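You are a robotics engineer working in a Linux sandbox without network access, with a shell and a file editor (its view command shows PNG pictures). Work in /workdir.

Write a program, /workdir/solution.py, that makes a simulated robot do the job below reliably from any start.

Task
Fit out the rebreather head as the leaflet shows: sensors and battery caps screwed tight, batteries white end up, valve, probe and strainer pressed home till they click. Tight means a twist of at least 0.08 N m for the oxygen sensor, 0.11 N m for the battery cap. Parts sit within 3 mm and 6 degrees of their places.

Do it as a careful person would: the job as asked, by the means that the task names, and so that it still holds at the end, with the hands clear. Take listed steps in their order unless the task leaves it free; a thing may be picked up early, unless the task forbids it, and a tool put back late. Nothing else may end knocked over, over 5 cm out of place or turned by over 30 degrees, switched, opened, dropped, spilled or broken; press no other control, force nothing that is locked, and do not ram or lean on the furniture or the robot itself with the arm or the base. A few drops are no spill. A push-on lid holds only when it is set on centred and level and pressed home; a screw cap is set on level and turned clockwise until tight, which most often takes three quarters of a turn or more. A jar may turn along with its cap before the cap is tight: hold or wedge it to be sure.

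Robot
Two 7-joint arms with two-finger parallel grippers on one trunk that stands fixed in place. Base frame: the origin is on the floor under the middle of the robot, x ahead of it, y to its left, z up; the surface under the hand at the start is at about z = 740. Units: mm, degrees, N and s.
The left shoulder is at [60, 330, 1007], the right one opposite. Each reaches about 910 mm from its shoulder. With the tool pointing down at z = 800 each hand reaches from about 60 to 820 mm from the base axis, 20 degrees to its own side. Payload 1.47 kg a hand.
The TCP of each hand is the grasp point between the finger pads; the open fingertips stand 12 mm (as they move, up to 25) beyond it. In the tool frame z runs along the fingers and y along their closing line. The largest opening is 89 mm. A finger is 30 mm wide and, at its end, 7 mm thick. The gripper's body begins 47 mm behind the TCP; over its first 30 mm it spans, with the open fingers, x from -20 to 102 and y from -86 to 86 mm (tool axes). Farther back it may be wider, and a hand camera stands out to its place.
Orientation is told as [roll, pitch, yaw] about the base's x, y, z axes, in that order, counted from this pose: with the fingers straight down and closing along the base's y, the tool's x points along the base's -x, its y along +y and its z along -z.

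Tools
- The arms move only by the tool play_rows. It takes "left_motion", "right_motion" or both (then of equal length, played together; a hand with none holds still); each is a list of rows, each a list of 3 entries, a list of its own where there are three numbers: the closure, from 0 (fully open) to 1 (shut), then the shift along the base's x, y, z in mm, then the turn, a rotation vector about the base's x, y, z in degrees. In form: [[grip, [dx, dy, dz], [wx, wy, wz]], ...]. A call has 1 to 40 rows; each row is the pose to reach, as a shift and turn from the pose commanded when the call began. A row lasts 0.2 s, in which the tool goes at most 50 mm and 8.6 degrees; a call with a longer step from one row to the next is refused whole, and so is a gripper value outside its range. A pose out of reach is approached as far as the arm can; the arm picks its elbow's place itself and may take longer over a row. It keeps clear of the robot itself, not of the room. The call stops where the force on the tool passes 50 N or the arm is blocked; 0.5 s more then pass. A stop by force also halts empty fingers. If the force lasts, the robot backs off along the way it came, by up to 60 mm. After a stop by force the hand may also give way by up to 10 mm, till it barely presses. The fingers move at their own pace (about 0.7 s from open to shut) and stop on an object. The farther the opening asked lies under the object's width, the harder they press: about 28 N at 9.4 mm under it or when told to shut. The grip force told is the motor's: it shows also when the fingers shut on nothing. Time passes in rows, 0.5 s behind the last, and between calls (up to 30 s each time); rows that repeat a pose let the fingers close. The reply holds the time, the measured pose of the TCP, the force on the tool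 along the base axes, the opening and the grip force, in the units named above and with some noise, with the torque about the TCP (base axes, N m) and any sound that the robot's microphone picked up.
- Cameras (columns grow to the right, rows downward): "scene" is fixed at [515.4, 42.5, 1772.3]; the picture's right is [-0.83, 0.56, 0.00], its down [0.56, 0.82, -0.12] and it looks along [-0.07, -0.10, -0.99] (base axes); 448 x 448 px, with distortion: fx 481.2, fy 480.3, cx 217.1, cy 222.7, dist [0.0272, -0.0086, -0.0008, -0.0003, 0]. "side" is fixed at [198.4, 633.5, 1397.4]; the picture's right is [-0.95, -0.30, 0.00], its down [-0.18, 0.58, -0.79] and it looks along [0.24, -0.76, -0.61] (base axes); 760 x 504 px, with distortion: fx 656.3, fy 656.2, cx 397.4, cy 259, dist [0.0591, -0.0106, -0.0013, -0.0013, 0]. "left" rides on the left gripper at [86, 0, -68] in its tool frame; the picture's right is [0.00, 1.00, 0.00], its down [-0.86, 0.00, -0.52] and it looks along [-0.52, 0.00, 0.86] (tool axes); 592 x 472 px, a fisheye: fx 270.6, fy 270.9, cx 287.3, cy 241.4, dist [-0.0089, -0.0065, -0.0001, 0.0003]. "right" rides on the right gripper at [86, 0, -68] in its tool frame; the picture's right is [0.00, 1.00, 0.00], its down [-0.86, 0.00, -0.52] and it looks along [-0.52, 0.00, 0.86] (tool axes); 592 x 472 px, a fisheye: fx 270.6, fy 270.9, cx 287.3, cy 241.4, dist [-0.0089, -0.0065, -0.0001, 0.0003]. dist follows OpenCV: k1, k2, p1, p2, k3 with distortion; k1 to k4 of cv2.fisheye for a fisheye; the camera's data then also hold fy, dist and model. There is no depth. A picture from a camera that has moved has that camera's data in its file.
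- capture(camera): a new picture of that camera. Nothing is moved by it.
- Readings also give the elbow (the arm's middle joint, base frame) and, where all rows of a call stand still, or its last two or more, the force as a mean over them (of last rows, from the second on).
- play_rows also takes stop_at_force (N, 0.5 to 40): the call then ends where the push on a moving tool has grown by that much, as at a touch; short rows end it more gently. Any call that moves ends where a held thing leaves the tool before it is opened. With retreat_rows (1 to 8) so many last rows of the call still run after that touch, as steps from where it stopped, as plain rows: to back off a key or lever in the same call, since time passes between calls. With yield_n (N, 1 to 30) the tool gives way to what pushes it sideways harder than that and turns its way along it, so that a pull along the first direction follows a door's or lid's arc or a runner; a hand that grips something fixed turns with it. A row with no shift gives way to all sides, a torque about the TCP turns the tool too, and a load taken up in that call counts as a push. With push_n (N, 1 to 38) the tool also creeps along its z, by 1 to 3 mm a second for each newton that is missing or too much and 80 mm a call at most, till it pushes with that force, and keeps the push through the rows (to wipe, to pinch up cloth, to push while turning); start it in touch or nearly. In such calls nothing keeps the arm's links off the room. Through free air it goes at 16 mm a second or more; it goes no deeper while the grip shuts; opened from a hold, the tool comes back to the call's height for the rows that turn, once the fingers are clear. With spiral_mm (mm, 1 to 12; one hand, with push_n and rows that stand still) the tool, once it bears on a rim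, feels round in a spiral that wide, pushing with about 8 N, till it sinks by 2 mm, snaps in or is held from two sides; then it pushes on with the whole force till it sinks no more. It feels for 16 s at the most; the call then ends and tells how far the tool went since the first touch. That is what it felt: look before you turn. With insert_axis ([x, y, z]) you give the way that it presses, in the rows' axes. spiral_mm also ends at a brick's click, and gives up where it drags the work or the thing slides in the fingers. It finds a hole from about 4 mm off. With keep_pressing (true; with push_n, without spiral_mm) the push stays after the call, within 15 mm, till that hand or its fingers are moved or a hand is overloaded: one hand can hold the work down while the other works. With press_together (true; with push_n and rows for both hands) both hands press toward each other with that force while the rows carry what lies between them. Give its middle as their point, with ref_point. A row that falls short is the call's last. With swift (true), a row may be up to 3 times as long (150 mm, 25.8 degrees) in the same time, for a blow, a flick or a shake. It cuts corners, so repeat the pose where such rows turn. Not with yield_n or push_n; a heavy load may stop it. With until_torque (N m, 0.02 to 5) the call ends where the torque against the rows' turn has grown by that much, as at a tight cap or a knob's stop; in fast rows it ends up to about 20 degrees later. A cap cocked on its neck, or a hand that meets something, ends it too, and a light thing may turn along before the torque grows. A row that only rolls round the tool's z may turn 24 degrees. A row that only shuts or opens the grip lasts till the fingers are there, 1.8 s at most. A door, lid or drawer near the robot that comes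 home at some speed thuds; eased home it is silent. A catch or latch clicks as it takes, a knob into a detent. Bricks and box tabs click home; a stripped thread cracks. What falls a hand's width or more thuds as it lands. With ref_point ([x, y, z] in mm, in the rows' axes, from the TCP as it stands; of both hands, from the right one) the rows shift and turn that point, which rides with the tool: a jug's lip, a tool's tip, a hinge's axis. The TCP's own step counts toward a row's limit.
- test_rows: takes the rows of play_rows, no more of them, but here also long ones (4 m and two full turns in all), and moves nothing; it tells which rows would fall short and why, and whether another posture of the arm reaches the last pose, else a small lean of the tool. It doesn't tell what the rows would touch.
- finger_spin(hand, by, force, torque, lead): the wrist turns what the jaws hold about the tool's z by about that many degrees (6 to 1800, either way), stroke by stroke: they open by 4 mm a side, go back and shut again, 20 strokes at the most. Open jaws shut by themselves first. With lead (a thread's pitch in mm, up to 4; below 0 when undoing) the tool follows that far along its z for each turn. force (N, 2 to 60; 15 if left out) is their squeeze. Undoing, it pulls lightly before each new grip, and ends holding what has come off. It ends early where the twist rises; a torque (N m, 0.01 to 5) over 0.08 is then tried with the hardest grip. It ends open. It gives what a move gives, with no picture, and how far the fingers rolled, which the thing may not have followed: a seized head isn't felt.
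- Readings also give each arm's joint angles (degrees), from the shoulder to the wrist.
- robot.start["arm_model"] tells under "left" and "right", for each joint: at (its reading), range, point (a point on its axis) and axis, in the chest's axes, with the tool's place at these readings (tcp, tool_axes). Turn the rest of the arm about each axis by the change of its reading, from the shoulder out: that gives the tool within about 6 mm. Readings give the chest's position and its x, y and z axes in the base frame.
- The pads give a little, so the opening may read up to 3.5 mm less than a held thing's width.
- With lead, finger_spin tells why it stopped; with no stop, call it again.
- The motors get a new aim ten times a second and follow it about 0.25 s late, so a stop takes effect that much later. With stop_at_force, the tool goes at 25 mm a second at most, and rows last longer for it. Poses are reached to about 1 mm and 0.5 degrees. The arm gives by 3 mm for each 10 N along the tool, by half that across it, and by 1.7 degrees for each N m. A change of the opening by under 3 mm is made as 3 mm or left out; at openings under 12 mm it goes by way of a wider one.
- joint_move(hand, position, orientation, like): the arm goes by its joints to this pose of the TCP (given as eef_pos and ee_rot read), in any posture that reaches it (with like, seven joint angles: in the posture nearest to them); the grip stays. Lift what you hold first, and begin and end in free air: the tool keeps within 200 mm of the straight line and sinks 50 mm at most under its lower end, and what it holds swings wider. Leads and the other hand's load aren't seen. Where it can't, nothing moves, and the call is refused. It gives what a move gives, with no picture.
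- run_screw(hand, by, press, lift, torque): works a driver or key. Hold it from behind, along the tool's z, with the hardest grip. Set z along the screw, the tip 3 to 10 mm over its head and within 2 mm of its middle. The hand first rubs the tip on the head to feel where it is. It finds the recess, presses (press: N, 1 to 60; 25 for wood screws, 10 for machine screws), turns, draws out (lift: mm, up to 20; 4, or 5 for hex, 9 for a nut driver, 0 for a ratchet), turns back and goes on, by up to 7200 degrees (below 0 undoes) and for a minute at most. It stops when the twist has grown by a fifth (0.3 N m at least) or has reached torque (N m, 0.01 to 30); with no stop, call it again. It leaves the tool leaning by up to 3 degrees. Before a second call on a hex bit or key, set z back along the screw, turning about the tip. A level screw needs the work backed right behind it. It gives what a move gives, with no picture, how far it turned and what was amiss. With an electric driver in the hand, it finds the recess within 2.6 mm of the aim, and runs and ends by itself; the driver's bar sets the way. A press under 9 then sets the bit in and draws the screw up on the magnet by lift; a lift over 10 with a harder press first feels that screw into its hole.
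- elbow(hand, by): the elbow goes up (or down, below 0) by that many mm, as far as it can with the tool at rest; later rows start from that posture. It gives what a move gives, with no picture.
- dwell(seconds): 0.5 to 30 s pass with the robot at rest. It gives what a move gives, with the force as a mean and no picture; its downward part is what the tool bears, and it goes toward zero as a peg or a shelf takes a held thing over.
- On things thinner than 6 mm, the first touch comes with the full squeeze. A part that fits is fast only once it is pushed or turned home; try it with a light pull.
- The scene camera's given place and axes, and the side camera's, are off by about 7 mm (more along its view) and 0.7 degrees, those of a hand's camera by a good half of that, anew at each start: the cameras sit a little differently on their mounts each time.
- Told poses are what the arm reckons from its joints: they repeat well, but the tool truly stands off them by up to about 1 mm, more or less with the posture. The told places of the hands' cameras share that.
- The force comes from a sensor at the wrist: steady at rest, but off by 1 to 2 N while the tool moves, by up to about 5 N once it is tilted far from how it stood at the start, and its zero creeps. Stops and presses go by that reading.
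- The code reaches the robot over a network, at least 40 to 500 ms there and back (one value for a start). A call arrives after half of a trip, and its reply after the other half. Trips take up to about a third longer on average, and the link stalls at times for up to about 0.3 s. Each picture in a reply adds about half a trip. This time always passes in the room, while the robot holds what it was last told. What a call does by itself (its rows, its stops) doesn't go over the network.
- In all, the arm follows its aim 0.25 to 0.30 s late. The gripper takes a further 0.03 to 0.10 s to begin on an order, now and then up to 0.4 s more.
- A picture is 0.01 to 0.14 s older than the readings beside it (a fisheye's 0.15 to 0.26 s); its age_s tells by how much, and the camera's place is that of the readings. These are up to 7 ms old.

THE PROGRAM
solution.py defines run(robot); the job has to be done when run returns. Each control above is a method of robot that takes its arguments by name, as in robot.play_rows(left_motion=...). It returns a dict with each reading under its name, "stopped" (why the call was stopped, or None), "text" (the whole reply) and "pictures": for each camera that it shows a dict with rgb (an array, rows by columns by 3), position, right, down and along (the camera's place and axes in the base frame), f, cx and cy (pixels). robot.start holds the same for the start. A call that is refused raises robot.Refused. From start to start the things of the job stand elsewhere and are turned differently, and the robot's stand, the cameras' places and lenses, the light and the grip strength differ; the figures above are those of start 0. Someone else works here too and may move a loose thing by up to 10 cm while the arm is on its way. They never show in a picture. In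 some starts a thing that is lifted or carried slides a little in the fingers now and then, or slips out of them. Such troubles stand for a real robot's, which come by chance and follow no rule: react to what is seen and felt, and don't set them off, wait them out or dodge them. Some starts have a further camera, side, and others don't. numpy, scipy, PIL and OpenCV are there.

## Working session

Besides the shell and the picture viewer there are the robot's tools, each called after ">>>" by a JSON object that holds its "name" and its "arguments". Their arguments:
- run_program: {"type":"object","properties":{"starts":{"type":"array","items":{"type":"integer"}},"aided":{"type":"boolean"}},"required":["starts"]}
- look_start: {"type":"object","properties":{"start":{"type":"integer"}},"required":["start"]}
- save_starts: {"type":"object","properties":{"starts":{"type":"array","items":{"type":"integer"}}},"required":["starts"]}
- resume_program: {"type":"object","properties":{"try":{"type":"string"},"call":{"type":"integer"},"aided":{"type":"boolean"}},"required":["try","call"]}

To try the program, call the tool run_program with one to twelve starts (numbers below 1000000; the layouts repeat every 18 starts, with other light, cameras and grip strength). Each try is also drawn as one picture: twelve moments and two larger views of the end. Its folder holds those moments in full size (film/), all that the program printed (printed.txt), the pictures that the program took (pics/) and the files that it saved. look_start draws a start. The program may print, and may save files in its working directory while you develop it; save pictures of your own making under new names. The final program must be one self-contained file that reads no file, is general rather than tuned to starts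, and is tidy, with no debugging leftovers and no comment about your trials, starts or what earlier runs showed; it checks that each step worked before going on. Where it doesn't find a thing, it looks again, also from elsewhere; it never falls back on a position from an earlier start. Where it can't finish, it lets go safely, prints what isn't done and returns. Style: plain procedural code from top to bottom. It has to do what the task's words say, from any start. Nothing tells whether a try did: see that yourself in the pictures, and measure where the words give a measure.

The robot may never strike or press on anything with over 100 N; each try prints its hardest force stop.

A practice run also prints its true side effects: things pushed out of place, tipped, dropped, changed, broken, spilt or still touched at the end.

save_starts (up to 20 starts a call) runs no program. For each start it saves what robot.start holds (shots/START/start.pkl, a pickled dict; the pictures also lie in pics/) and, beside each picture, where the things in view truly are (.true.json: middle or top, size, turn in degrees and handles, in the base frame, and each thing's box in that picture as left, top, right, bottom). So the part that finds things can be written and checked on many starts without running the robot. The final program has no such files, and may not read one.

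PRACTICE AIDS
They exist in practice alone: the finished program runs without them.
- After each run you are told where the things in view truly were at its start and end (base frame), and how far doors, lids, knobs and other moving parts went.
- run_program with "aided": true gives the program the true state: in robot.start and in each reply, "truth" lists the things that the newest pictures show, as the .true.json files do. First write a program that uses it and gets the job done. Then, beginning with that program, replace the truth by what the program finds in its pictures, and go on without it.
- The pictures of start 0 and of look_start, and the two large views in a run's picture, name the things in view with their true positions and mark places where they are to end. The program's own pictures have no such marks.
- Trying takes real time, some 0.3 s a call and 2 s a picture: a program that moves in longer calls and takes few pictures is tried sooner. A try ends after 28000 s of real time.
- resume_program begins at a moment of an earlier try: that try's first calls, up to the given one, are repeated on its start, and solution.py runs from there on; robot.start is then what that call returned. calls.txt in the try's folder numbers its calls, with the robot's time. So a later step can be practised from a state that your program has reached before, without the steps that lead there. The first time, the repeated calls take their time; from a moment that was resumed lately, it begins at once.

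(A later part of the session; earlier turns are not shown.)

```bash
cd /workdir && cat src/f_scene.py src/g_parts.py
```

```text
# Finding the head, the board and the leaflet


def search(views, clues, guess, spans, step, headings):
    """The spot near a guess at which a body's clues show best, and how well.

    A clue is a colour, points that have it, partners that haven't, and the most a pair may count.
    """
    shifts = grid(marks(-spans[0], spans[0], step), marks(-spans[1], spans[1], step), [0])[:, None]
    best = (-np.inf, guess)
    for degrees in headings:
        spot, scores = guess + [0, 0, 0, degrees], 0
        for view, (colour, *pair, most) in itertools.product(views, clues):
            points, partners = (standing(p, spot) + shifts for p in pair)
            contrast = colour_at(view, colour, project(view, points)) - colour_at(view, colour, project(view, partners))
            shown = in_picture(view, points) & in_picture(view, partners)
            scores = scores + (np.clip(contrast / most, -1, 1) * shown).sum(axis=1)
        if scores.max() > best[0]:
            best = (scores.max(), spot + np.append(shifts[scores.argmax()], 0))
    return best[1], best[0] / len(views) / sum(len(clue[1]) for clue in clues)


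def head_clues():
    """The bright rims of the open sockets, and the colours of the parts that are in place."""
    names = [name for name in open_sockets() if "battery" not in name]
    rims_and_beside = (lambda outer, inner: (outer + inner) / 2, lambda outer, inner: outer + 3.5)
    clues = [("light", *(ring_points(names, radius, 8)[0] for radius in rims_and_beside), 0.4)] if names else []
    spokes = heading(spread(0, 360, 45))
    for place, level in world["fitted"].items():
        kind, socket = PLACES[place][:2]
        if kind in ("sensor", "probe", "cap", "strainer"):
            top, radius = np.array([*SOCKETS[socket][:2], level + GRIPS[kind][1]]), GRIPS[kind][2] / 2
            colour = next(section[3] for section in STACKS[kind] if section[1] == GRIPS[kind][1])
            clues.append((colour, top + (radius - 3) * spokes, top + (radius + 4) * spokes, 1))
    return clues


def board_edges(margin):
    """Points a margin inside the edge of the board's blue top, and their partners outside it."""
    a, b = BOARD_HALF - BOARD_BORDER
    edges = np.vstack([grid((-a, a), marks(-260, 260, 40), [0]), grid(marks(-120, 120, 30), (-b, b), [0])])
    outward = (abs(edges) == [a, b, 0]) * np.sign(edges)
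    return [edges + side * margin * outward + BOARD_HEIGHT * UP for side in (-1, 1)]


def find_disc(views):
    """Finds the head anywhere on the table as a dark disc in the midst of the blue board."""
    spokes = heading(spread(0, 360, 20))
    disc, around = 80 * spokes + HEAD_HEIGHT * UP, 108 * spokes + BOARD_HEIGHT * UP
    inside, outside = (points - HEAD_ON_BOARD for points in board_edges(20))
    clues = [("light", disc + 18 * spokes, disc, 0.6), ("bluish", around, disc, 0.4), ("bluish", inside, outside, 0.4)]
    world["head"] = search(views, clues, np.array([600, 0, TABLE_Z, 0]), (260, 360), 8, [0])[0]


def find_sockets(view):
    """Finds where the head is and how it is turned, from above it; a camera may show it nearer or farther than it is."""
    guesses = [world["head"] * [1, 1, 0, 0] + [0, 0, TABLE_Z + rise, 0] for rise in (-10, 0, 10)]
    spots = [search([view], head_clues(), guess, (36, 36), 2.5, np.arange(-180, 180, 4))[0] for guess in guesses]
    fits = [search([view], head_clues(), spot, (4, 4), 1, marks(-3, 3, 1)) for spot in spots]
    world["head"], score = max(fits, key=lambda found: found[1])
    world["head"][2] = TABLE_Z
    return score


def find_board(views):
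    """Finds the board by the edge of its blue top."""
    for margin, span, step in ((10, 110, 7), (4, 9, 1.8), (1.5, 3, 0.6)):
        clue, headings = ("board", *board_edges(margin), 0.8), marks(-margin, margin, margin / 4)
        world["board"] = search(views, [clue], world["board"], (span, span), step, headings)[0]


def find_leaflet(views):
    """Finds the foot of the leaflet, which stands behind the board, by its white margin."""
    foot, side = grid([0], marks(-190, 190, 20), [0]) + 4 * LEAFLET_SLOPE, marks(20, 270, 18)[:, None] * LEAFLET_SLOPE
    edges = np.vstack([foot, side + LEAFLET_HALF * LEFT, side - LEAFLET_HALF * LEFT])
    outward = np.vstack([0 * foot - LEAFLET_SLOPE, 0 * side + LEFT, 0 * side - LEFT])
    spot = np.append(standing([195, 0, 0], world["board"]), world["board"][3])
    for margin, spans, step, turns in ((6, (50, 160), 5, marks(-15, 15, 2.5)), (3, (7, 7), 1.5, marks(-2, 2, 1))):
        clue = ("light", edges - margin * outward, edges + margin * outward, 0.15)
        spot = search(views, [clue], spot, spans, step, turns)[0]
    world["leaflet"] = spot


def camera_shift(views):
    """How far a hand's camera sits off its told place, from where it shows the dark fingers."""
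    best = np.zeros(3)
    for span, step in ((18, 2), (3, 0.6)):
        shifts, scores = best + grid(*[marks(-span, span, step)] * 3), 0
        for view in views:
            points, _, outward = finger_outline(view)
            points = points - (shifts @ view["axes"].T)[:, None]
            inside, outside = (colour_at(view, "light", project(view, points + s * step * outward)) for s in (-1, 1))
            scores = scores + np.clip(outside - inside, -0.7, 0.7).sum(axis=1)
        best = shifts[scores.argmax()]
    return best


def calibrate(hand, views):
    """Fits a hand camera's mounting, and the head's spot, to views of the head and the fingers."""
    correction = world["calibration"][hand] = np.zeros(6)
    correction[:3] = camera_shift([aim(view) for view in views])
    seen = np.array([search([aim(view)], head_clues(), world["head"], (21, 21), 1.5, (-2, 0, 2))[0] for view in views])
    head = np.median(seen, axis=0)
    drift = seen[:, :3] - head[:3]
    leeway = np.concatenate([[4, 4, 4, 0.4, 0.4, 0.4], [99, 99, 1, 99], np.full(drift.size, 0.4)])
    for reach in (4, 4, 3, 3, 2, 2):
        state = np.concatenate([correction, [0, 0, head[2] - TABLE_Z, 0], drift.ravel()])
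        rows, values, matched = [np.diag(1 / leeway)], [-state / leeway], []
        for i, view in enumerate(map(aim, views)):
            rings = ring_errors(view, head + np.append(drift[i], 0), (), reach)
            for on_rings, (points, errors, slopes, found) in ((True, rings), (False, finger_errors(view, reach))):
                row = np.zeros((len(points), len(leeway)))
                row[:, :3] = -slopes @ view["axes"]
                row[:, 3:6] = np.radians(np.cross(slopes, points - view["eye"]) @ view["axes"])
                if on_rings:
                    row[:, 6:9] = row[:, 10 + 3 * i : 13 + 3 * i] = slopes
                    row[:, 9] = np.radians(np.cross(points - head[:3], slopes)[:, 2])
                    matched.append(agreement(errors, found))
                weight = trust(errors, found, reach)
                rows.append(row * weight[:, None])
                values.append(errors * weight)
        change = solve(rows, values)
        correction += change[:6]
        head, drift = head + change[6:10], drift + change[10:].reshape(-1, 3)
    world["head"] = head
    return min(matched)


def fit_head(view, reaches):
    """Fits the head, with the parts that are in place, to one view; returns how well it agrees."""
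    leeway = np.array([20, 20, 0.7, 20])
    for reach in reaches:
        head, parts, held = world["head"], fitted_parts(), solids(held_parts(), head=False)
        bodies = solids(parts) + held
        pieces = [ring_errors(view, head, bodies, reach)]
        pieces += [outline_errors(view, part, solids(parts[:i] + parts[i + 1 :]) + held, reach) for i, part in enumerate(parts)]
        points, errors, slopes, found = (np.concatenate(column) for column in zip(*pieces))
        weight = trust(errors, found, reach) * np.where(np.arange(len(points)) < len(pieces[0][0]), 1, 0.5)
        rows = np.column_stack([slopes, np.radians(np.cross(points - head[:3], slopes)[:, 2])]) * weight[:, None]
        world["head"] = head + solve([rows, np.diag(1 / leeway)], [errors * weight, [0, 0, TABLE_Z - head[2], 0] / leeway])
    return agreement(errors, found)


def track_head(view):
    """Follows the head, which is loose and may have slid."""
    before = world["head"]
    if fit_head(view, (4, 3, 2, 2)) < 0.5:
        world["head"] = search([view], head_clues(), before, (20, 20), 1.5, marks(-8, 8, 2))[0]
        if fit_head(view, (5, 4, 3, 2, 2)) < 0.4:
            world["head"] = before
            raise Setback("the head is not where it was")
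# Finding the parts


def colour_scores(views, kind, positions, axes):
    """For many poses of a part: the share of its outside that has the right colour, and how much that covers."""
    points, normals, areas, colours = skin(kind)
    points, normals = placed(points, positions, axes), normals @ np.swapaxes(axes, -1, -2)
    groups = (colours[:, None] == np.unique(colours)).astype(float)
    areas = areas / np.sqrt(groups @ (areas @ groups)) * np.where(np.isin(colours, ("white", "steel")), 0.3, 1)
    shown, matched = 0, 0
    for view in views:
        weights = np.maximum(dot(normals, unit(view["eye"] - points))[..., 0], 0) * areas
        shown += weights.sum(axis=1)
        matched += np.sum(weights * colour_match(view, colours, np.swapaxes(project(view, points), 0, 1)).T, axis=1)
    return matched / shown, (matched - 0.45 * shown) / (0.55 * len(views) * areas.sum() / 4)


def fit(part, views, bodies, reaches=(5, 4, 3, 2, 2), leeway=(20, 20, 20, 30, 30, 30), basis=np.eye(3), pivot=None):
    """Fits a part's pose to its edges. Leeway is the expected error in mm and degrees along basis."""
    part, moved, leeway = dict(part), np.zeros(6), np.array(leeway, float)
    centre = middle(part) if pivot is None else pivot
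    for reach in reaches:
        pieces = [outline_errors(view, part, bodies, reach) for view in views]
        points, errors, slopes, found = (np.concatenate(column) for column in zip(*pieces))
        weight = trust(errors, found, reach)
        rows = np.hstack([slopes @ basis, np.radians(np.cross(points - centre, slopes)) @ basis]) * weight[:, None]
        change = solve([rows, np.diag(1 / leeway)], [errors * weight, -moved / leeway])
        moved += change
        rotation, shift = turn(basis @ change[3:]), basis @ change[:3]
        part["position"] = centre + shift + rotation @ (part["position"] - centre)
        part["axes"], centre = rotation @ part["axes"], centre + shift
    part["edges"] = agreement(errors, found)
    part["colour"] = colour_scores(views, part["kind"], part["position"][None], part["axes"][None])[0][0]
    return part


def on_ground(part):
    """A part that is seen just over the ground, or in it, is put onto it."""
    points = shell(part)
    gap = (points[:, 2] - ground(points)).min()
    return dict(part, position=part["position"] - gap * UP * (abs(gap) < 3.5))


def refine(part, views, bodies):
    """Fits a loose part to close views; one that nearly stands or lies level is taken to do so if that fits."""
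    seen = fit(part, views, bodies, (7, 5, 3, 2, 2))
    axis = seen["axes"][:, 2]
    level = np.sign(axis[2]) * UP if abs(axis[2]) > 0.7 else unit(across(axis, UP))
    if angle(axis, level) < 10:
        axes = turn(swing(axis, level)) @ seen["axes"]
        settled = dict(seen, position=middle(seen) - level * height(part["kind"]) / 2, axes=axes)
        settled = fit(settled, views, bodies, (2, 2), (5, 5, 5, 0.05, 0.05, 30))
        seen = settled if settled["edges"] > seen["edges"] - 0.04 else seen
    return on_ground(seen)


def merit(part):
    return part["colour"] + part["edges"]


def behind_leaflet(eye, points):
    spot = world["leaflet"]
    eye, points = ((p - spot[:3]) @ turn(spot[3] * UP) @ frame(LEAFLET_SLOPE, AHEAD) for p in (eye, points))
    crossing = eye + (points - eye) * (eye[0] / (eye[0] - points[:, :1]))
    return (points[:, 0] > -4) & (abs(crossing[:, 1]) < LEAFLET_HALF + 4) & (crossing[:, 2] < LEAFLET_LENGTH + 4)


def best_views(views, point, bodies, count):
    """The nearest views that show the space around a point."""
    around = point + np.vstack([np.zeros(3), 14 * heading(spread(0, 360, 60))]) + 8 * UP
    around = around[distance_to(bodies, around) > 0]
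    wide = point + 36 * heading(spread(0, 360, 45))
    good = []
    for view in views:
        if visible(view, wide).all() and not behind_leaflet(view["eye"], point[None] + 0 * UP).any():
            if visible(view, around, bodies).sum() > 0.7 * len(around):
                good.append(view)
    return sorted(good, key=lambda view: length(view["eye"] - point))[:count]


def work_space(breadth):
    """A grid of points over the part of the table where things can lie."""
    points = standing(grid(marks(-250, 330, 5), marks(-breadth, breadth, 5), [5, 15, 28, 44]), world["board"])
    points[:, 2] += ground(points) - TABLE_Z
    local = (points - world["leaflet"][:3]) @ turn(world["leaflet"][3] * UP)
    in_leaflet = (abs(local[:, 1]) < LEAFLET_HALF + 4) & (local @ np.cross(LEFT, LEAFLET_SLOPE) > -4)
    return points[~in_leaflet]


def unexplained(view, bodies):
    """Which pixels of a view show neither its own hand nor one of some solids."""
    mask = np.zeros(view["image"].shape[:2], np.float32)
    cv2.circle(mask, (round(view["cx"]), round(view["cy"])), round(view["f"] * 1.03), 1, -1)
    shapes = [placed(box_shell(low, high, 50), *view["tool"]) for low, high in list(zip(*hand_boxes(view["width"])))[:9]]
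    shapes += [placed(cylinder_shell(*section[:3]), position, axes) for stack, position, axes in bodies for section in stack]
    for points in shapes:
        cv2.fillConvexPoly(mask, cv2.convexHull(project(view, points).round().astype(np.int32)), 0)
    return cv2.erode(mask, np.ones((3, 3)))


def seeds(views, colour, points, bodies):
    """Points at which several views show a patch of a colour, the surest and nearest to the board first."""
    votes, counts = 0, 0
    for view in views:
        mask = unexplained(view, bodies)
        match = colour_map(view, colour) / np.float32(64)
        patches = cv2.blur(match * mask, (5, 5)) * np.clip(2 - 4 * cv2.blur(match, (91, 91)), 0, 1)
        both = sample(np.dstack([patches, mask]), project(view, points))
        votes, counts = votes + both[:, 0], counts + both[:, 1]
    agreed = votes / (counts + 1.5)
    points, agreed = points[agreed > 0.2], agreed[agreed > 0.2]
    beyond = length(np.maximum(abs(points - world["board"][:3])[:, :2] - BOARD_HALF, 0))
    points, found = points[np.argsort(np.minimum(beyond, 100) / 300 - agreed)], []
    while len(points) and len(found) < 14:
        found.append(points[0])
        points = points[length(points[:, :2] - points[0, :2]) > 28]
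    return found


def rough_poses(views, kind, seed, level):
    """Resting poses of a part that explain the colours, with the point at a level over its foot near a seed."""
    random = np.random.default_rng(0)
    if kind == "bar":
        axes = turn((world["head"][3] + np.arange(-90, 90, 15))[:, None] * UP)
    else:
        leaning = [heading(spread(0, 360, 45)) + slope * UP for slope in (-0.55, 0.55)]
        axes = frame(np.vstack([UP, -UP, heading(spread(0, 360, 22.5)), *leaning]), [0.6, 0.7, 0.4])
    keys = np.tile(seed, (len(axes), 1))
    for shift, lean, tries, keep in ((10, 0, 32, 12), (7, 10, 32, 9), (4, 10, 32, 7), (2.5, 6, 24, 6), (1.5, 3, 24, 5)):
        noise = (random.normal(size=(2, len(axes), tries, 3)) * (np.arange(tries) > 0)[:, None]).reshape(2, -1, 3)
        axes = turn(lean * noise[0] * ([0, 0, 1] if kind == "bar" else 1)) @ np.repeat(axes, tries, axis=0)
        keys = np.repeat(keys, tries, axis=0) + shift * noise[1] * [1, 1, 0]
        points = placed(skin(kind)[0], keys - level * axes[..., 2], axes)
        keys[:, 2] -= (points[..., 2] - ground(points)).min(axis=1) - 11 * (kind == "bar")
        tilts = angle(axes[..., 2], UP)
        scores = colour_scores(views, kind, keys - level * axes[..., 2], axes)[1]
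        scores -= 0.003 * abs((tilts + 45) % 90 - 45) + 0.1 * (tilts > 135)
        tops = tries * np.arange(len(scores) // tries) + scores.reshape(-1, tries).argmax(axis=1)
        best = []
        for i in tops[np.argsort(-scores[tops])]:
            if len(best) < keep and all(angle(axes[i, :, 2], axes[j, :, 2]) > 30 or kind == "bar" for j in best):
                best.append(i)
        keys, axes, scores = keys[best], axes[best], scores[best]
    good = scores > max(-0.12, scores[0] - 0.4)
    return [dict(kind=kind, position=k - level * a[:, 2], axes=a) for k, a in zip(keys[good], axes[good])]


def best_fit(guesses, views, bodies):
    """The best of some guesses at a part after fitting; it may leave its resting pose if that fits better."""
    fits = [fit(part, views, bodies, (4, 3, 2), (4, 4, 2, 3, 3, 10)) for part in guesses]
    fits = sorted(fits, key=lambda part: merit(part) - 0.08 * (part["axes"][2, 2] < -0.7), reverse=True)[:2]
    fits += [fit(part, views, bodies, (5, 3, 2, 2)) for part in fits]
    return max(fits, key=lambda part: merit(part) - 0.08 * (part["axes"][2, 2] < -0.7), default=None)


def plausible(part):
    return part is not None and part["edges"] > 0.42 and part["colour"] > 0.42 and merit(part) > 1.1


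def missing(kind):
    """How many parts of a kind are neither in place, nor in a hand, nor found."""
    open_places = [place for place in PLACES if PLACES[place][0] == kind and place not in world["fitted"]]
    return len(open_places) - sum(part["kind"] == kind for part in [*world["held"].values(), *world["loose"]])


def select(candidates):
    """The best candidates that don't overlap, no more of a kind than are missing."""
    chosen = []
    for part in sorted(candidates, key=merit, reverse=True):
        wanted = sum(p["kind"] == part["kind"] for p in chosen) < missing(part["kind"])
        if wanted and distance_to(solids(chosen, head=False), middle(part)) > 4:
            chosen.append(part)
    return chosen


def find_parts(views, colour, points, others):
    """The loose parts that a colour gives away. They are sought on the head last."""
    kinds = {kind: level for kind, level in KEY_COLOURS[colour].items() if missing(kind) > 0}
    found, bodies, count = [], solids(others), sum(map(missing, kinds))
    for on_head in (False, True):
        for seed in seeds(views, colour, points, solids(others, head=not on_head)) if len(select(found)) < count else ():
            sure = [part for part in select(found) if merit(part) > 1.5]
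            near = best_views(views, seed, bodies, 4)
            if len(sure) < count and len(near) > 1 and distance_to(solids(sure, head=False), seed) > 8:
                fits = [best_fit(rough_poses(near[:3], kind, seed, kinds[kind]), near, bodies) for kind in kinds]
                found += [part for part in fits if plausible(part) and distance_to(bodies, middle(part)) > 4]
    return [on_ground(part) for part in select(found)]


def find_loose_parts(views, breadth=480):
    """Adds the missing parts that lie within some breadth to either side of the board's middle."""
    points = work_space(breadth)
    for colour in KEY_COLOURS:
        world["loose"] += find_parts(views, colour, points, world["loose"] + fitted_parts())
```

```bash
cd /workdir && cat src/h_plan.py src/i_looking.py
```

```text
# Choosing holds and poses. A hold is a part's pose in the tool frame, with its width and a cost.


def axial_hold(kind, pitch, level, over, cost):
    """The part lies between the pads, its top pitched from the palm toward the camera.

    The point of its axis that is at a level over its foot lies so far behind the fingertips.
    """
    axes, span = turn(-pitch * LEFT) @ TOOL_DOWN, GRIPS[kind][2]
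    position = (fingertip(span) - over) * UP - level * axes[:, 2]
    return dict(kind=kind, position=position, axes=axes, width=span, cost=cost)


def top_holds(kind, pitches=(0, 10, -10, 20, -20, 30, -30)):
    _, top, _, depth = GRIPS[kind]
    holds = [axial_hold(kind, pitch, top - depth, 0, abs(pitch) / 10) for pitch in pitches]
    if kind == "bar":
        holds = [dict(hold, axes=hold["axes"] @ turn(spin * UP)) for hold in holds for spin in (90, -90)]
    return holds


def side_holds(kind, levels, pitches):
    """Holds across a part in which its axis runs far enough behind the fingertips not to be squeezed out."""
    low, top, span, _ = GRIPS[kind]
    holds, deepest = [], min(span / 2 - 2.5, 10)
    for level, pitch, over in itertools.product(levels, pitches, marks(0, deepest, 2.5)):
        between_pads = np.clip([level - 10, level + 10], low + 2, top - 2) - level
        bite = over + max(between_pads * np.cos(np.radians(pitch)))
        if bite > 4:
            cost = abs(level - (low + top) / 2) / 10 + abs(pitch - 90) / 40 + max(7 - bite, 0) / 2 + (deepest - over) / 20
            holds += [axial_hold(kind, sign * pitch, level, over, cost + 0.3 * (sign > 0)) for sign in (-1, 1)]
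    return holds


def carrying_holds(kind):
    """Any hold that will do to take a part to another spot, also by its stub or from end to end."""
    holds = top_holds(kind)
    for pitch, over in itertools.product((-90, 90), (4, 6)) if kind in STUBS else ():
        holds.append(dict(axial_hold(kind, pitch, STUBS[kind][0], over, 5 - over / 5), width=STUBS[kind][1]))
    if kind != "bar":
        holds += side_holds(kind, np.linspace(*GRIPS[kind][:2], 5), (50, 60, 70, 80, 90, 105, 120))
    for sign, over in itertools.product((-1, 1), (3, 5, 7)) if kind != "bar" and height(kind) < 70 else ():
        position = (fingertip(height(kind)) - over) * UP - sign * height(kind) / 2 * LEFT
        holds.append(dict(kind=kind, position=position, axes=frame(sign * LEFT, -UP), width=height(kind), cost=4 - over / 5))
    return holds


def tool_pose(part, hold, spin=0.0):
    """Where the tool is when it has a part in a hold, for one or many spins about the part's axis."""
    axes = part["axes"] if part["kind"] == "bar" else frame(part["axes"][:, 2], UP + 0.001 * AHEAD)
    axes = axes @ turn(np.multiply.outer(spin, UP)) @ hold["axes"].T
    return part["position"] - axes @ hold["position"], axes


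def backed_off(pose, distance):
    return pose[0] - distance * pose[1][..., 2], pose[1]


def taking_pose(given, taken, spin):
    """The pose, in the giver's tool frame, in which the other hand takes a part over; None if there is no room."""
    pose = tool_pose(dict(given, kind="bar", axes=frame(given["axes"][:, 2], LEFT)), taken, spin)
    giver, openings = hand_shell(given["width"]), taken["width"] + np.array([0, TAKING_GAP])
    return pose if all(clearance(giver, [pose, backed_off(pose, 25)], opening) > 1.8 for opening in openings) else None


def deepest_taking(given, taken, spin):
    """The hold by the top that is as deep as the giver's fingers allow, and the pose for it."""
    for short in marks(0, 6, 1):
        hold = dict(taken, position=taken["position"] - short * taken["axes"][:, 2], cost=short / 2)
        pose = taking_pose(given, hold, spin)
        if pose:
            return hold, pose
    return None, None


def giving_holds(kind, taken):
    """The side holds that leave room for the other hand at the part's top."""
    low, top, _, depth = GRIPS[kind]
    levels = [level for level in top - depth - np.array([0, 9, 15, 18, 21, 24, 30]) if level > low - 7]
    holds = side_holds(kind, levels, (80, 90, 100, 112, 125, 140))
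    return [hold for hold in holds if taking_pose(hold, taken, 0) or taking_pose(hold, taken, 180)]


def arm_cost(hand, positions, axes):
    """How awkward poses are for an arm; inf where it can't reach them."""
    stretch, twist, bend = arm_strain(hand, positions, axes)
    lean = angle(axes[..., 2], -UP)
    cost = np.maximum(stretch - 615, 0) / 12 + np.maximum(240 - stretch, 0) / 20 + np.maximum(abs(twist) - 110, 0) / 30
    cost = cost + abs(twist) / 400 + (lean / 30) ** 2 + np.maximum(45 - bend, 0) / 10
    resting_arm = np.linspace(world["shoulder"][other(hand)], rest_pose(other(hand))[0], 8)
    apart = length(((positions - FLANGE * axes[..., 2])[..., None, :] - resting_arm)[..., :2]).min(axis=-1)
    failures = 0
    for failed_hand, position, failed_axes in world["failed"]:
        same = (length(positions - position) < 25) & (length(axes - failed_axes).max(axis=-1) < 0.35)
        failures = failures + same * (failed_hand == hand)
    cost = cost + np.maximum(240 - apart, 0) / 15 + 3 * failures
    beyond = (stretch > 649) | (abs(twist) > 165) | (bend < 25) | (lean > 75) | (apart < 190) | (failures > 1)
    return np.where(beyond, np.inf, cost)


def cheapest(hand, part, holds, points, gaps, rise=None):
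    """The cheapest way to have a part in one of some holds, with room for the hand among points.

    The hand comes along its own axis or, with a rise, from so much higher. Returns the cost, the
    hold, the tool's pose and the gap by which the fingers are open.
    """
    best = (np.inf, None, None, None)
    if not holds:
        return best
    spins = np.zeros(1) if part["kind"] == "bar" else np.arange(0, 360, 10)
    positions, axes = (np.concatenate(column) for column in zip(*[tool_pose(part, hold, spins) for hold in holds]))
    holds = [hold for hold in holds for _ in spins]
    starts = positions + rise * UP if rise else backed_off((positions, axes), APPROACH)[0]
    costs = np.maximum(arm_cost(hand, positions, axes), arm_cost(hand, starts, axes)) + [hold["cost"] for hold in holds]
    tips = np.array([[(x, y * (h["width"] / 2 + 10), fingertip(h["width"])) for x in (-15, 15) for y in (-1, 1)] for h in holds])
    tips = positions[:, None] + tips @ np.swapaxes(axes, 1, 2)
    costs[(tips[..., 2] - ground(tips)).min(axis=1) < 1] = np.inf
    for i in np.argsort(costs)[:400]:
        if costs[i] >= best[0]:
            break
        poses = [(positions[i] + share * (starts[i] - positions[i]), axes[i]) for share in (0, 0.4, 0.8)]
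        shut = clearance(points, poses[:1], holds[i]["width"]) + 1
        for gap in gaps if shut > 1.5 else ():
            room = min(shut, clearance(points, poses, holds[i]["width"] + gap))
            cost = costs[i] + max(4.5 - room, 0) * 1.5 + (gaps[0] - gap) / 4
            if room > 1.5 and cost < best[0]:
                best = (cost, holds[i], poses[0], gap)
            if room > 4.5:
                break
    return best


def best_grasp(hand, part, holds):
    return cheapest(hand, part, holds, obstacles(middle(part), part), (16, 12, 8))


def best_placing(hand, place, hold):
    rim, seat = PLACES[place][2:4]
    part = at_place(place, seat + 4)
    return cheapest(hand, part, [hold], obstacles(middle(part)), (RELEASE_GAP,), rim - seat + 4)


def plan(place):
    """The cheapest way to bring a part to a place: cost, part, first hand, its holds, and the hold handed over to."""
    kind, options = PLACES[place][0], []
    parts = [part for part in world["loose"] if part["kind"] == kind]
    for hand in HANDS:
        holds = [dict(hold, cost=best_placing(hand, place, hold)[0]) for hold in top_holds(kind)]
        holds = sorted([hold for hold in holds if hold["cost"] < np.inf], key=lambda hold: hold["cost"])
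        options += [(best_grasp(hand, part, holds)[0], part, hand, holds, None) for part in parts]
        for taken in holds[:3] if kind != "bar" else ():
            given, giver = giving_holds(kind, taken), other(hand)
            options += [(best_grasp(giver, part, given)[0] + taken["cost"] + 3, part, giver, given, taken) for part in parts]
    return min(options, key=lambda option: option[0], default=(np.inf,))


def meeting(giver, taken):
    """Poses of the giver and the taker in which they lean toward each other over the board, and the taker's spin."""
    given, options = world["held"][giver], []
    top = given["position"] + given["axes"][:, 2] * height(given["kind"])
    for spin in (0, 180):
        hold, pose = deepest_taking(given, taken, spin)
        stances = itertools.product(marks(-180, 180, 45), (-30, -15, 0, 15, 30), (-15, 0, 15))
        for y, yaw, lean in stances if hold else ():
            pair = frame(UP + pose[1][:, 2], UP - pose[1][:, 2])
            axes = turn(yaw * UP) @ turn(lean * AHEAD) @ frame(-UP, -SIDE[giver] * LEFT) @ pair.T
            origin = standing([-30, y, flight_level() + 55 - TABLE_Z], world["board"]) - axes @ top
            giving, taking = (origin, axes), (origin + axes @ pose[0], axes @ pose[1])
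            cost = arm_cost(giver, *giving) + arm_cost(other(giver), *taking) + hold["cost"]
            options.append((cost + abs(yaw) / 60 + 0.5 * (abs(y) < 130), giving, taking, spin))
    cost, *way = min(options, key=lambda option: option[0], default=(np.inf,))
    if cost == np.inf:
        raise Setback("the hands cannot meet")
    return way


def parking(hand):
    """A pose from which a hand sets its load down on a free spot of the board that both hands reach."""
    hold = world["held"][hand]
    kind, by_top = hold["kind"], hold["axes"][2, 2] < -0.8
    spots = standing(grid(marks(-110, 50, 20), marks(-250, 250, 20), [BOARD_HEIGHT]), world["board"])
    things = obstacles(world["board"][:3], radius=400)
    things = things[things[:, 2] > TABLE_Z + BOARD_HEIGHT + 2][::5, :2]
    room = np.array([length(things - spot[:2]).min() for spot in spots])
    farthest = np.max([length((spots - shoulder)[:, :2]) for shoulder in world["shoulder"].values()], axis=0)
    costs = np.maximum(60 - room, 0) / 5 + np.maximum(farthest - 580, 0) / 15 + farthest / 300
    position, axes = outward_pose(hand, spots[np.argmin(costs)])
    reach = max(shell(hold)[:, 2].max(), fingertip(hold["width"]))
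    options = [(99, (position + (reach + 5) * UP, axes))]
    for i in np.argsort(costs)[:10]:
        points = obstacles(spots[i])
        for degrees in (0,) if by_top else (0, 45, -45, 90, -90, 180):
            axes = turn(world["head"][3] * UP) if by_top else frame(heading(degrees), UP)
            part = dict(kind=kind, position=spots[i] - axes[:, 2] * height(kind) / 2, axes=axes)
            part["position"][2] += spots[i, 2] + 5 - shell(part)[:, 2].min()
            if distance_to(solids([part], head=False), points[points[:, 2] > spots[i, 2] + 2]).min() > 4:
                cost, _, pose, _ = cheapest(hand, part, [dict(hold, cost=0)], points, (RELEASE_GAP,), 30)
                options.append((cost + costs[i] + abs(degrees) / 180, pose))
    return min(options, key=lambda option: option[0])[1]
# Looking about


def eye_pose(hand, eye):
    """A pose in which a hand's camera looks down from a point."""
    axes = outward_pose(hand, eye - 85 * UP, lean=12)[1]
    return eased(hand, eye - axes @ world["mount"][hand][0], axes)


def look_from(eyes):
    """Views from pairs of points, the first for the left hand and the second for the right."""
    views = []
    for pair in eyes:
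        travel({hand: eye_pose(hand, eye) for hand, eye in zip(HANDS, pair)})
        views += [look(hand) for hand in HANDS]
    return views


def about_head(spots, level):
    return [[world["head"][:3] + [x, y * SIDE[hand], level] for hand in HANDS] for x, y in spots]


def locate_head():
    """Finds the head from above the middle of the table, and if need be from elsewhere."""
    hand = HANDS[0]
    for x, y in ((660, 180), (720, 160), (570, 180)):
        views = look_from([[np.array([x, y * SIDE[h], 1080.0]) for h in HANDS]])
        find_disc(views)
        make_way(hand)
        travel({hand: eye_pose(hand, world["head"][:3] + [20, 20, 260])})
        if find_sockets(look(hand)) > 0.58:
            return views
    raise Setback("the head is not to be seen")


def calibrate_hand(hand):
    """Looks at the head from four sides and fits the camera's mounting."""
    make_way(hand)
    set_opening(hand, 50, wait=False)
    for level, first in ((180, -135), (200, -150), (170, -120)):
        centre, views = world["head"][:3] + level * UP, []
        for twist in first + np.arange(0, 360, 90):
            travel({hand: eased(hand, centre, turn(twist * UP) @ frame(-UP, outward(hand, centre)))})
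            views.append(look(hand))
        if calibrate(hand, views) > 0.4:
            set_opening(hand, FULL_OPENING, wait=False)
            return views
    raise Setback(f"the {hand} camera could not be calibrated on the head")


def get_bearings():
    """Finds the head, calibrates both cameras, and finds the board, the leaflet and the parts."""
    views = locate_head()
    world["board"] = world["head"] - np.append(HEAD_ON_BOARD, 0)
    for hand in HANDS:
        views += calibrate_hand(hand)
    travel({HANDS[-1]: rest_pose(HANDS[-1])})
    views = [aim(view) for view in views] + look_from(about_head(SURVEY, 320))
    for _ in range(2):
        for hand in HANDS:
            set_gain(hand, [view for view in views if view["hand"] == hand])
        for view in views:
            view["maps"].clear()
        find_board(views[-6:])
    find_leaflet(views[-6:])
    find_loose_parts(views)


def survey(place):
    """Looks the table over anew: where the head is, whether a place is filled, and where the parts lie."""
    for hand in HANDS:
        set_opening(hand, FULL_OPENING, wait=False)
        travel({hand: rest_pose(hand)})
    views = look_from(about_head(SURVEY, 320))
    world["fitted"].pop(place, None)
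    try:
        track_head(views[0])
    except Setback:
        locate_head()
        track_head(look(HANDS[0]))
        views = look_from(about_head(SURVEY, 320))
    if seen_in_place(place, views):
        world["fitted"][place] = PLACES[place][3]
    world["loose"] = []
    find_loose_parts(views)
    for spots, level, breadth in FURTHER_SURVEYS:
        if place not in world["fitted"] and not any(part["kind"] == PLACES[place][0] for part in world["loose"]):
            views += look_from(about_head(spots, level))
            find_loose_parts(views, breadth)


def seen_in_place(place, views):
    """Whether views show a part in its socket: its outline and colours are there, and not up on the rim."""
    others = solids([at_place(*item) for item in world["fitted"].items() if item[0] != place])
    leeway = (0.5, 0.5, 0.2, 0.5, 0.5, 0.5)
    on_rim, *inside = (fit(at_place(place, level), views, others, (3, 2, 2), leeway) for level in PLACES[place][2:])
    part = max(inside, key=lambda part: part["edges"])
    points, normals, areas, colours = skin(part["kind"], 4.0)
    areas = areas * (points[:, 2] > 0.6 * height(part["kind"])) * (colours != "dark")
    points, normals = placed(points + 0.6 * normals, part["position"], part["axes"]), normals @ part["axes"].T
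    bodies = others + solids([part], head=False)
    matched, shown = 0, 1
    for view in views:
        weights = np.maximum(dot(normals, unit(view["eye"] - points))[:, 0], 0) * areas * visible(view, points, bodies)
        matched, shown = matched + weights @ colour_match(view, colours, project(view, points)), shown + weights.sum()
    lead = part["edges"] - on_rim["edges"]
    return lead > 0 and lead + part["edges"] + 0.5 * matched / shown > 0.8


def open_end_down(cap, views):
    """The cap with its foot at the end whose middle looks darker than its rim."""
    axes, darkness = cap["axes"], []
    spokes = heading(spread(0, 360, 20)) @ axes.T
    for sign in (-1, 1):
        centre, values = middle(cap) + sign * axes[:, 2] * height("cap") / 2, []
        for view in views:
            if angle(view["eye"] - centre, sign * axes[:, 2]) < 70 and visible(view, centre[None])[0]:
                rim, bore = (colour_at(view, "light", project(view, centre + r * spokes)) for r in (14.4, 6))
                values.append(np.median(rim) - np.median(bore))
        darkness.append(np.mean(values) if values else 0.12)
    if darkness[0] >= darkness[1]:
        return cap
    return dict(cap, position=cap["position"] + axes[:, 2] * height("cap"), axes=axes * [1, -1, -1])


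def inspect(hand, part, pose):
    """Looks at a part from close by and corrects its pose and those of its neighbours."""
    kind, stance = part["kind"], backed_off(pose, APPROACH)
    lying_cap = kind == "cap" and part["axes"][2, 2] < 0.7
    views = []
    for roll in (180, 90, 0) if lying_cap else (90, 0):
        axes = turn(-np.sign(arm_strain(hand, *pose)[1]) * roll * UP) @ frame(-UP, stance[1][:, 0])
        travel({hand: hover(hand, *eased(hand, middle(part) + 60 * UP, axes)) if roll else stance})
        views.append(look(hand))
    for near in [p for p in world["loose"] if length(middle(p) - middle(part)) < 90]:
        bodies = solids([p for p in world["loose"] if p is not near] + fitted_parts())
        seen = refine(near, views, bodies)
        if near is part:
            rival = best_fit(rough_poses(views, kind, middle(part), height(kind) / 2), views, bodies)
            if rival is not None and merit(rival) > merit(seen) + 0.15:
                seen = refine(rival, views, bodies)
        if plausible(seen):
            near.update(seen)
        elif near is part:
            raise Setback(f"the {kind} is not where it was")
    if lying_cap:
        part.update(open_end_down(part, views))


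def follow_side_hold(hand, views):
    """Sees from both hands whether a part has slid in a side hold, and corrects the hold if so."""
    position, axes = tool(hand)
    part = in_base(world["held"][hand], position, axes)
    steady = fit(part, views, (), (5, 3, 2, 2), (0.2, 0.3, 0.2, 0.3, 0.3, 0.3), axes)
    slid = fit(part, views, (), (14, 9, 5, 3, 2, 2), (8, 0.5, 8, 1, 15, 1), axes)
    far = length(middle(slid) - middle(part)) > 3 or angle(slid["axes"][:, 2], part["axes"][:, 2]) > 5
    if far and slid["edges"] > steady["edges"] + 0.08:
        world["held"][hand] = in_frame(slid, position, axes)


def follow_top_hold(view):
    """Corrects the hold on an upright part. One view shows how it has slid along its axis and tipped between the pads."""
    hand, (position, axes) = view["hand"], view["tool"]
    part = in_base(world["held"][hand], position, axes)
    leeway = (0.01, 0.3, 8, 0.3, 3 if height(part["kind"]) > 40 else 0.3, 0.1)
    basis, pads = frame(-part["axes"][:, 2], axes[:, 0]), position + 17 * axes[:, 2]
    near, far = (fit(part, [view], (), reaches, leeway, basis, pads) for reaches in ((5, 3, 2, 2), (16, 9, 5, 3, 2, 2)))
    seen = far if far["edges"] > near["edges"] + 0.05 else near
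    if seen["edges"] < 0.3:
        raise Setback(f"the {part['kind']} is not seen in the {hand} hand")
    world["held"][hand] = in_frame(seen, position, axes)
```

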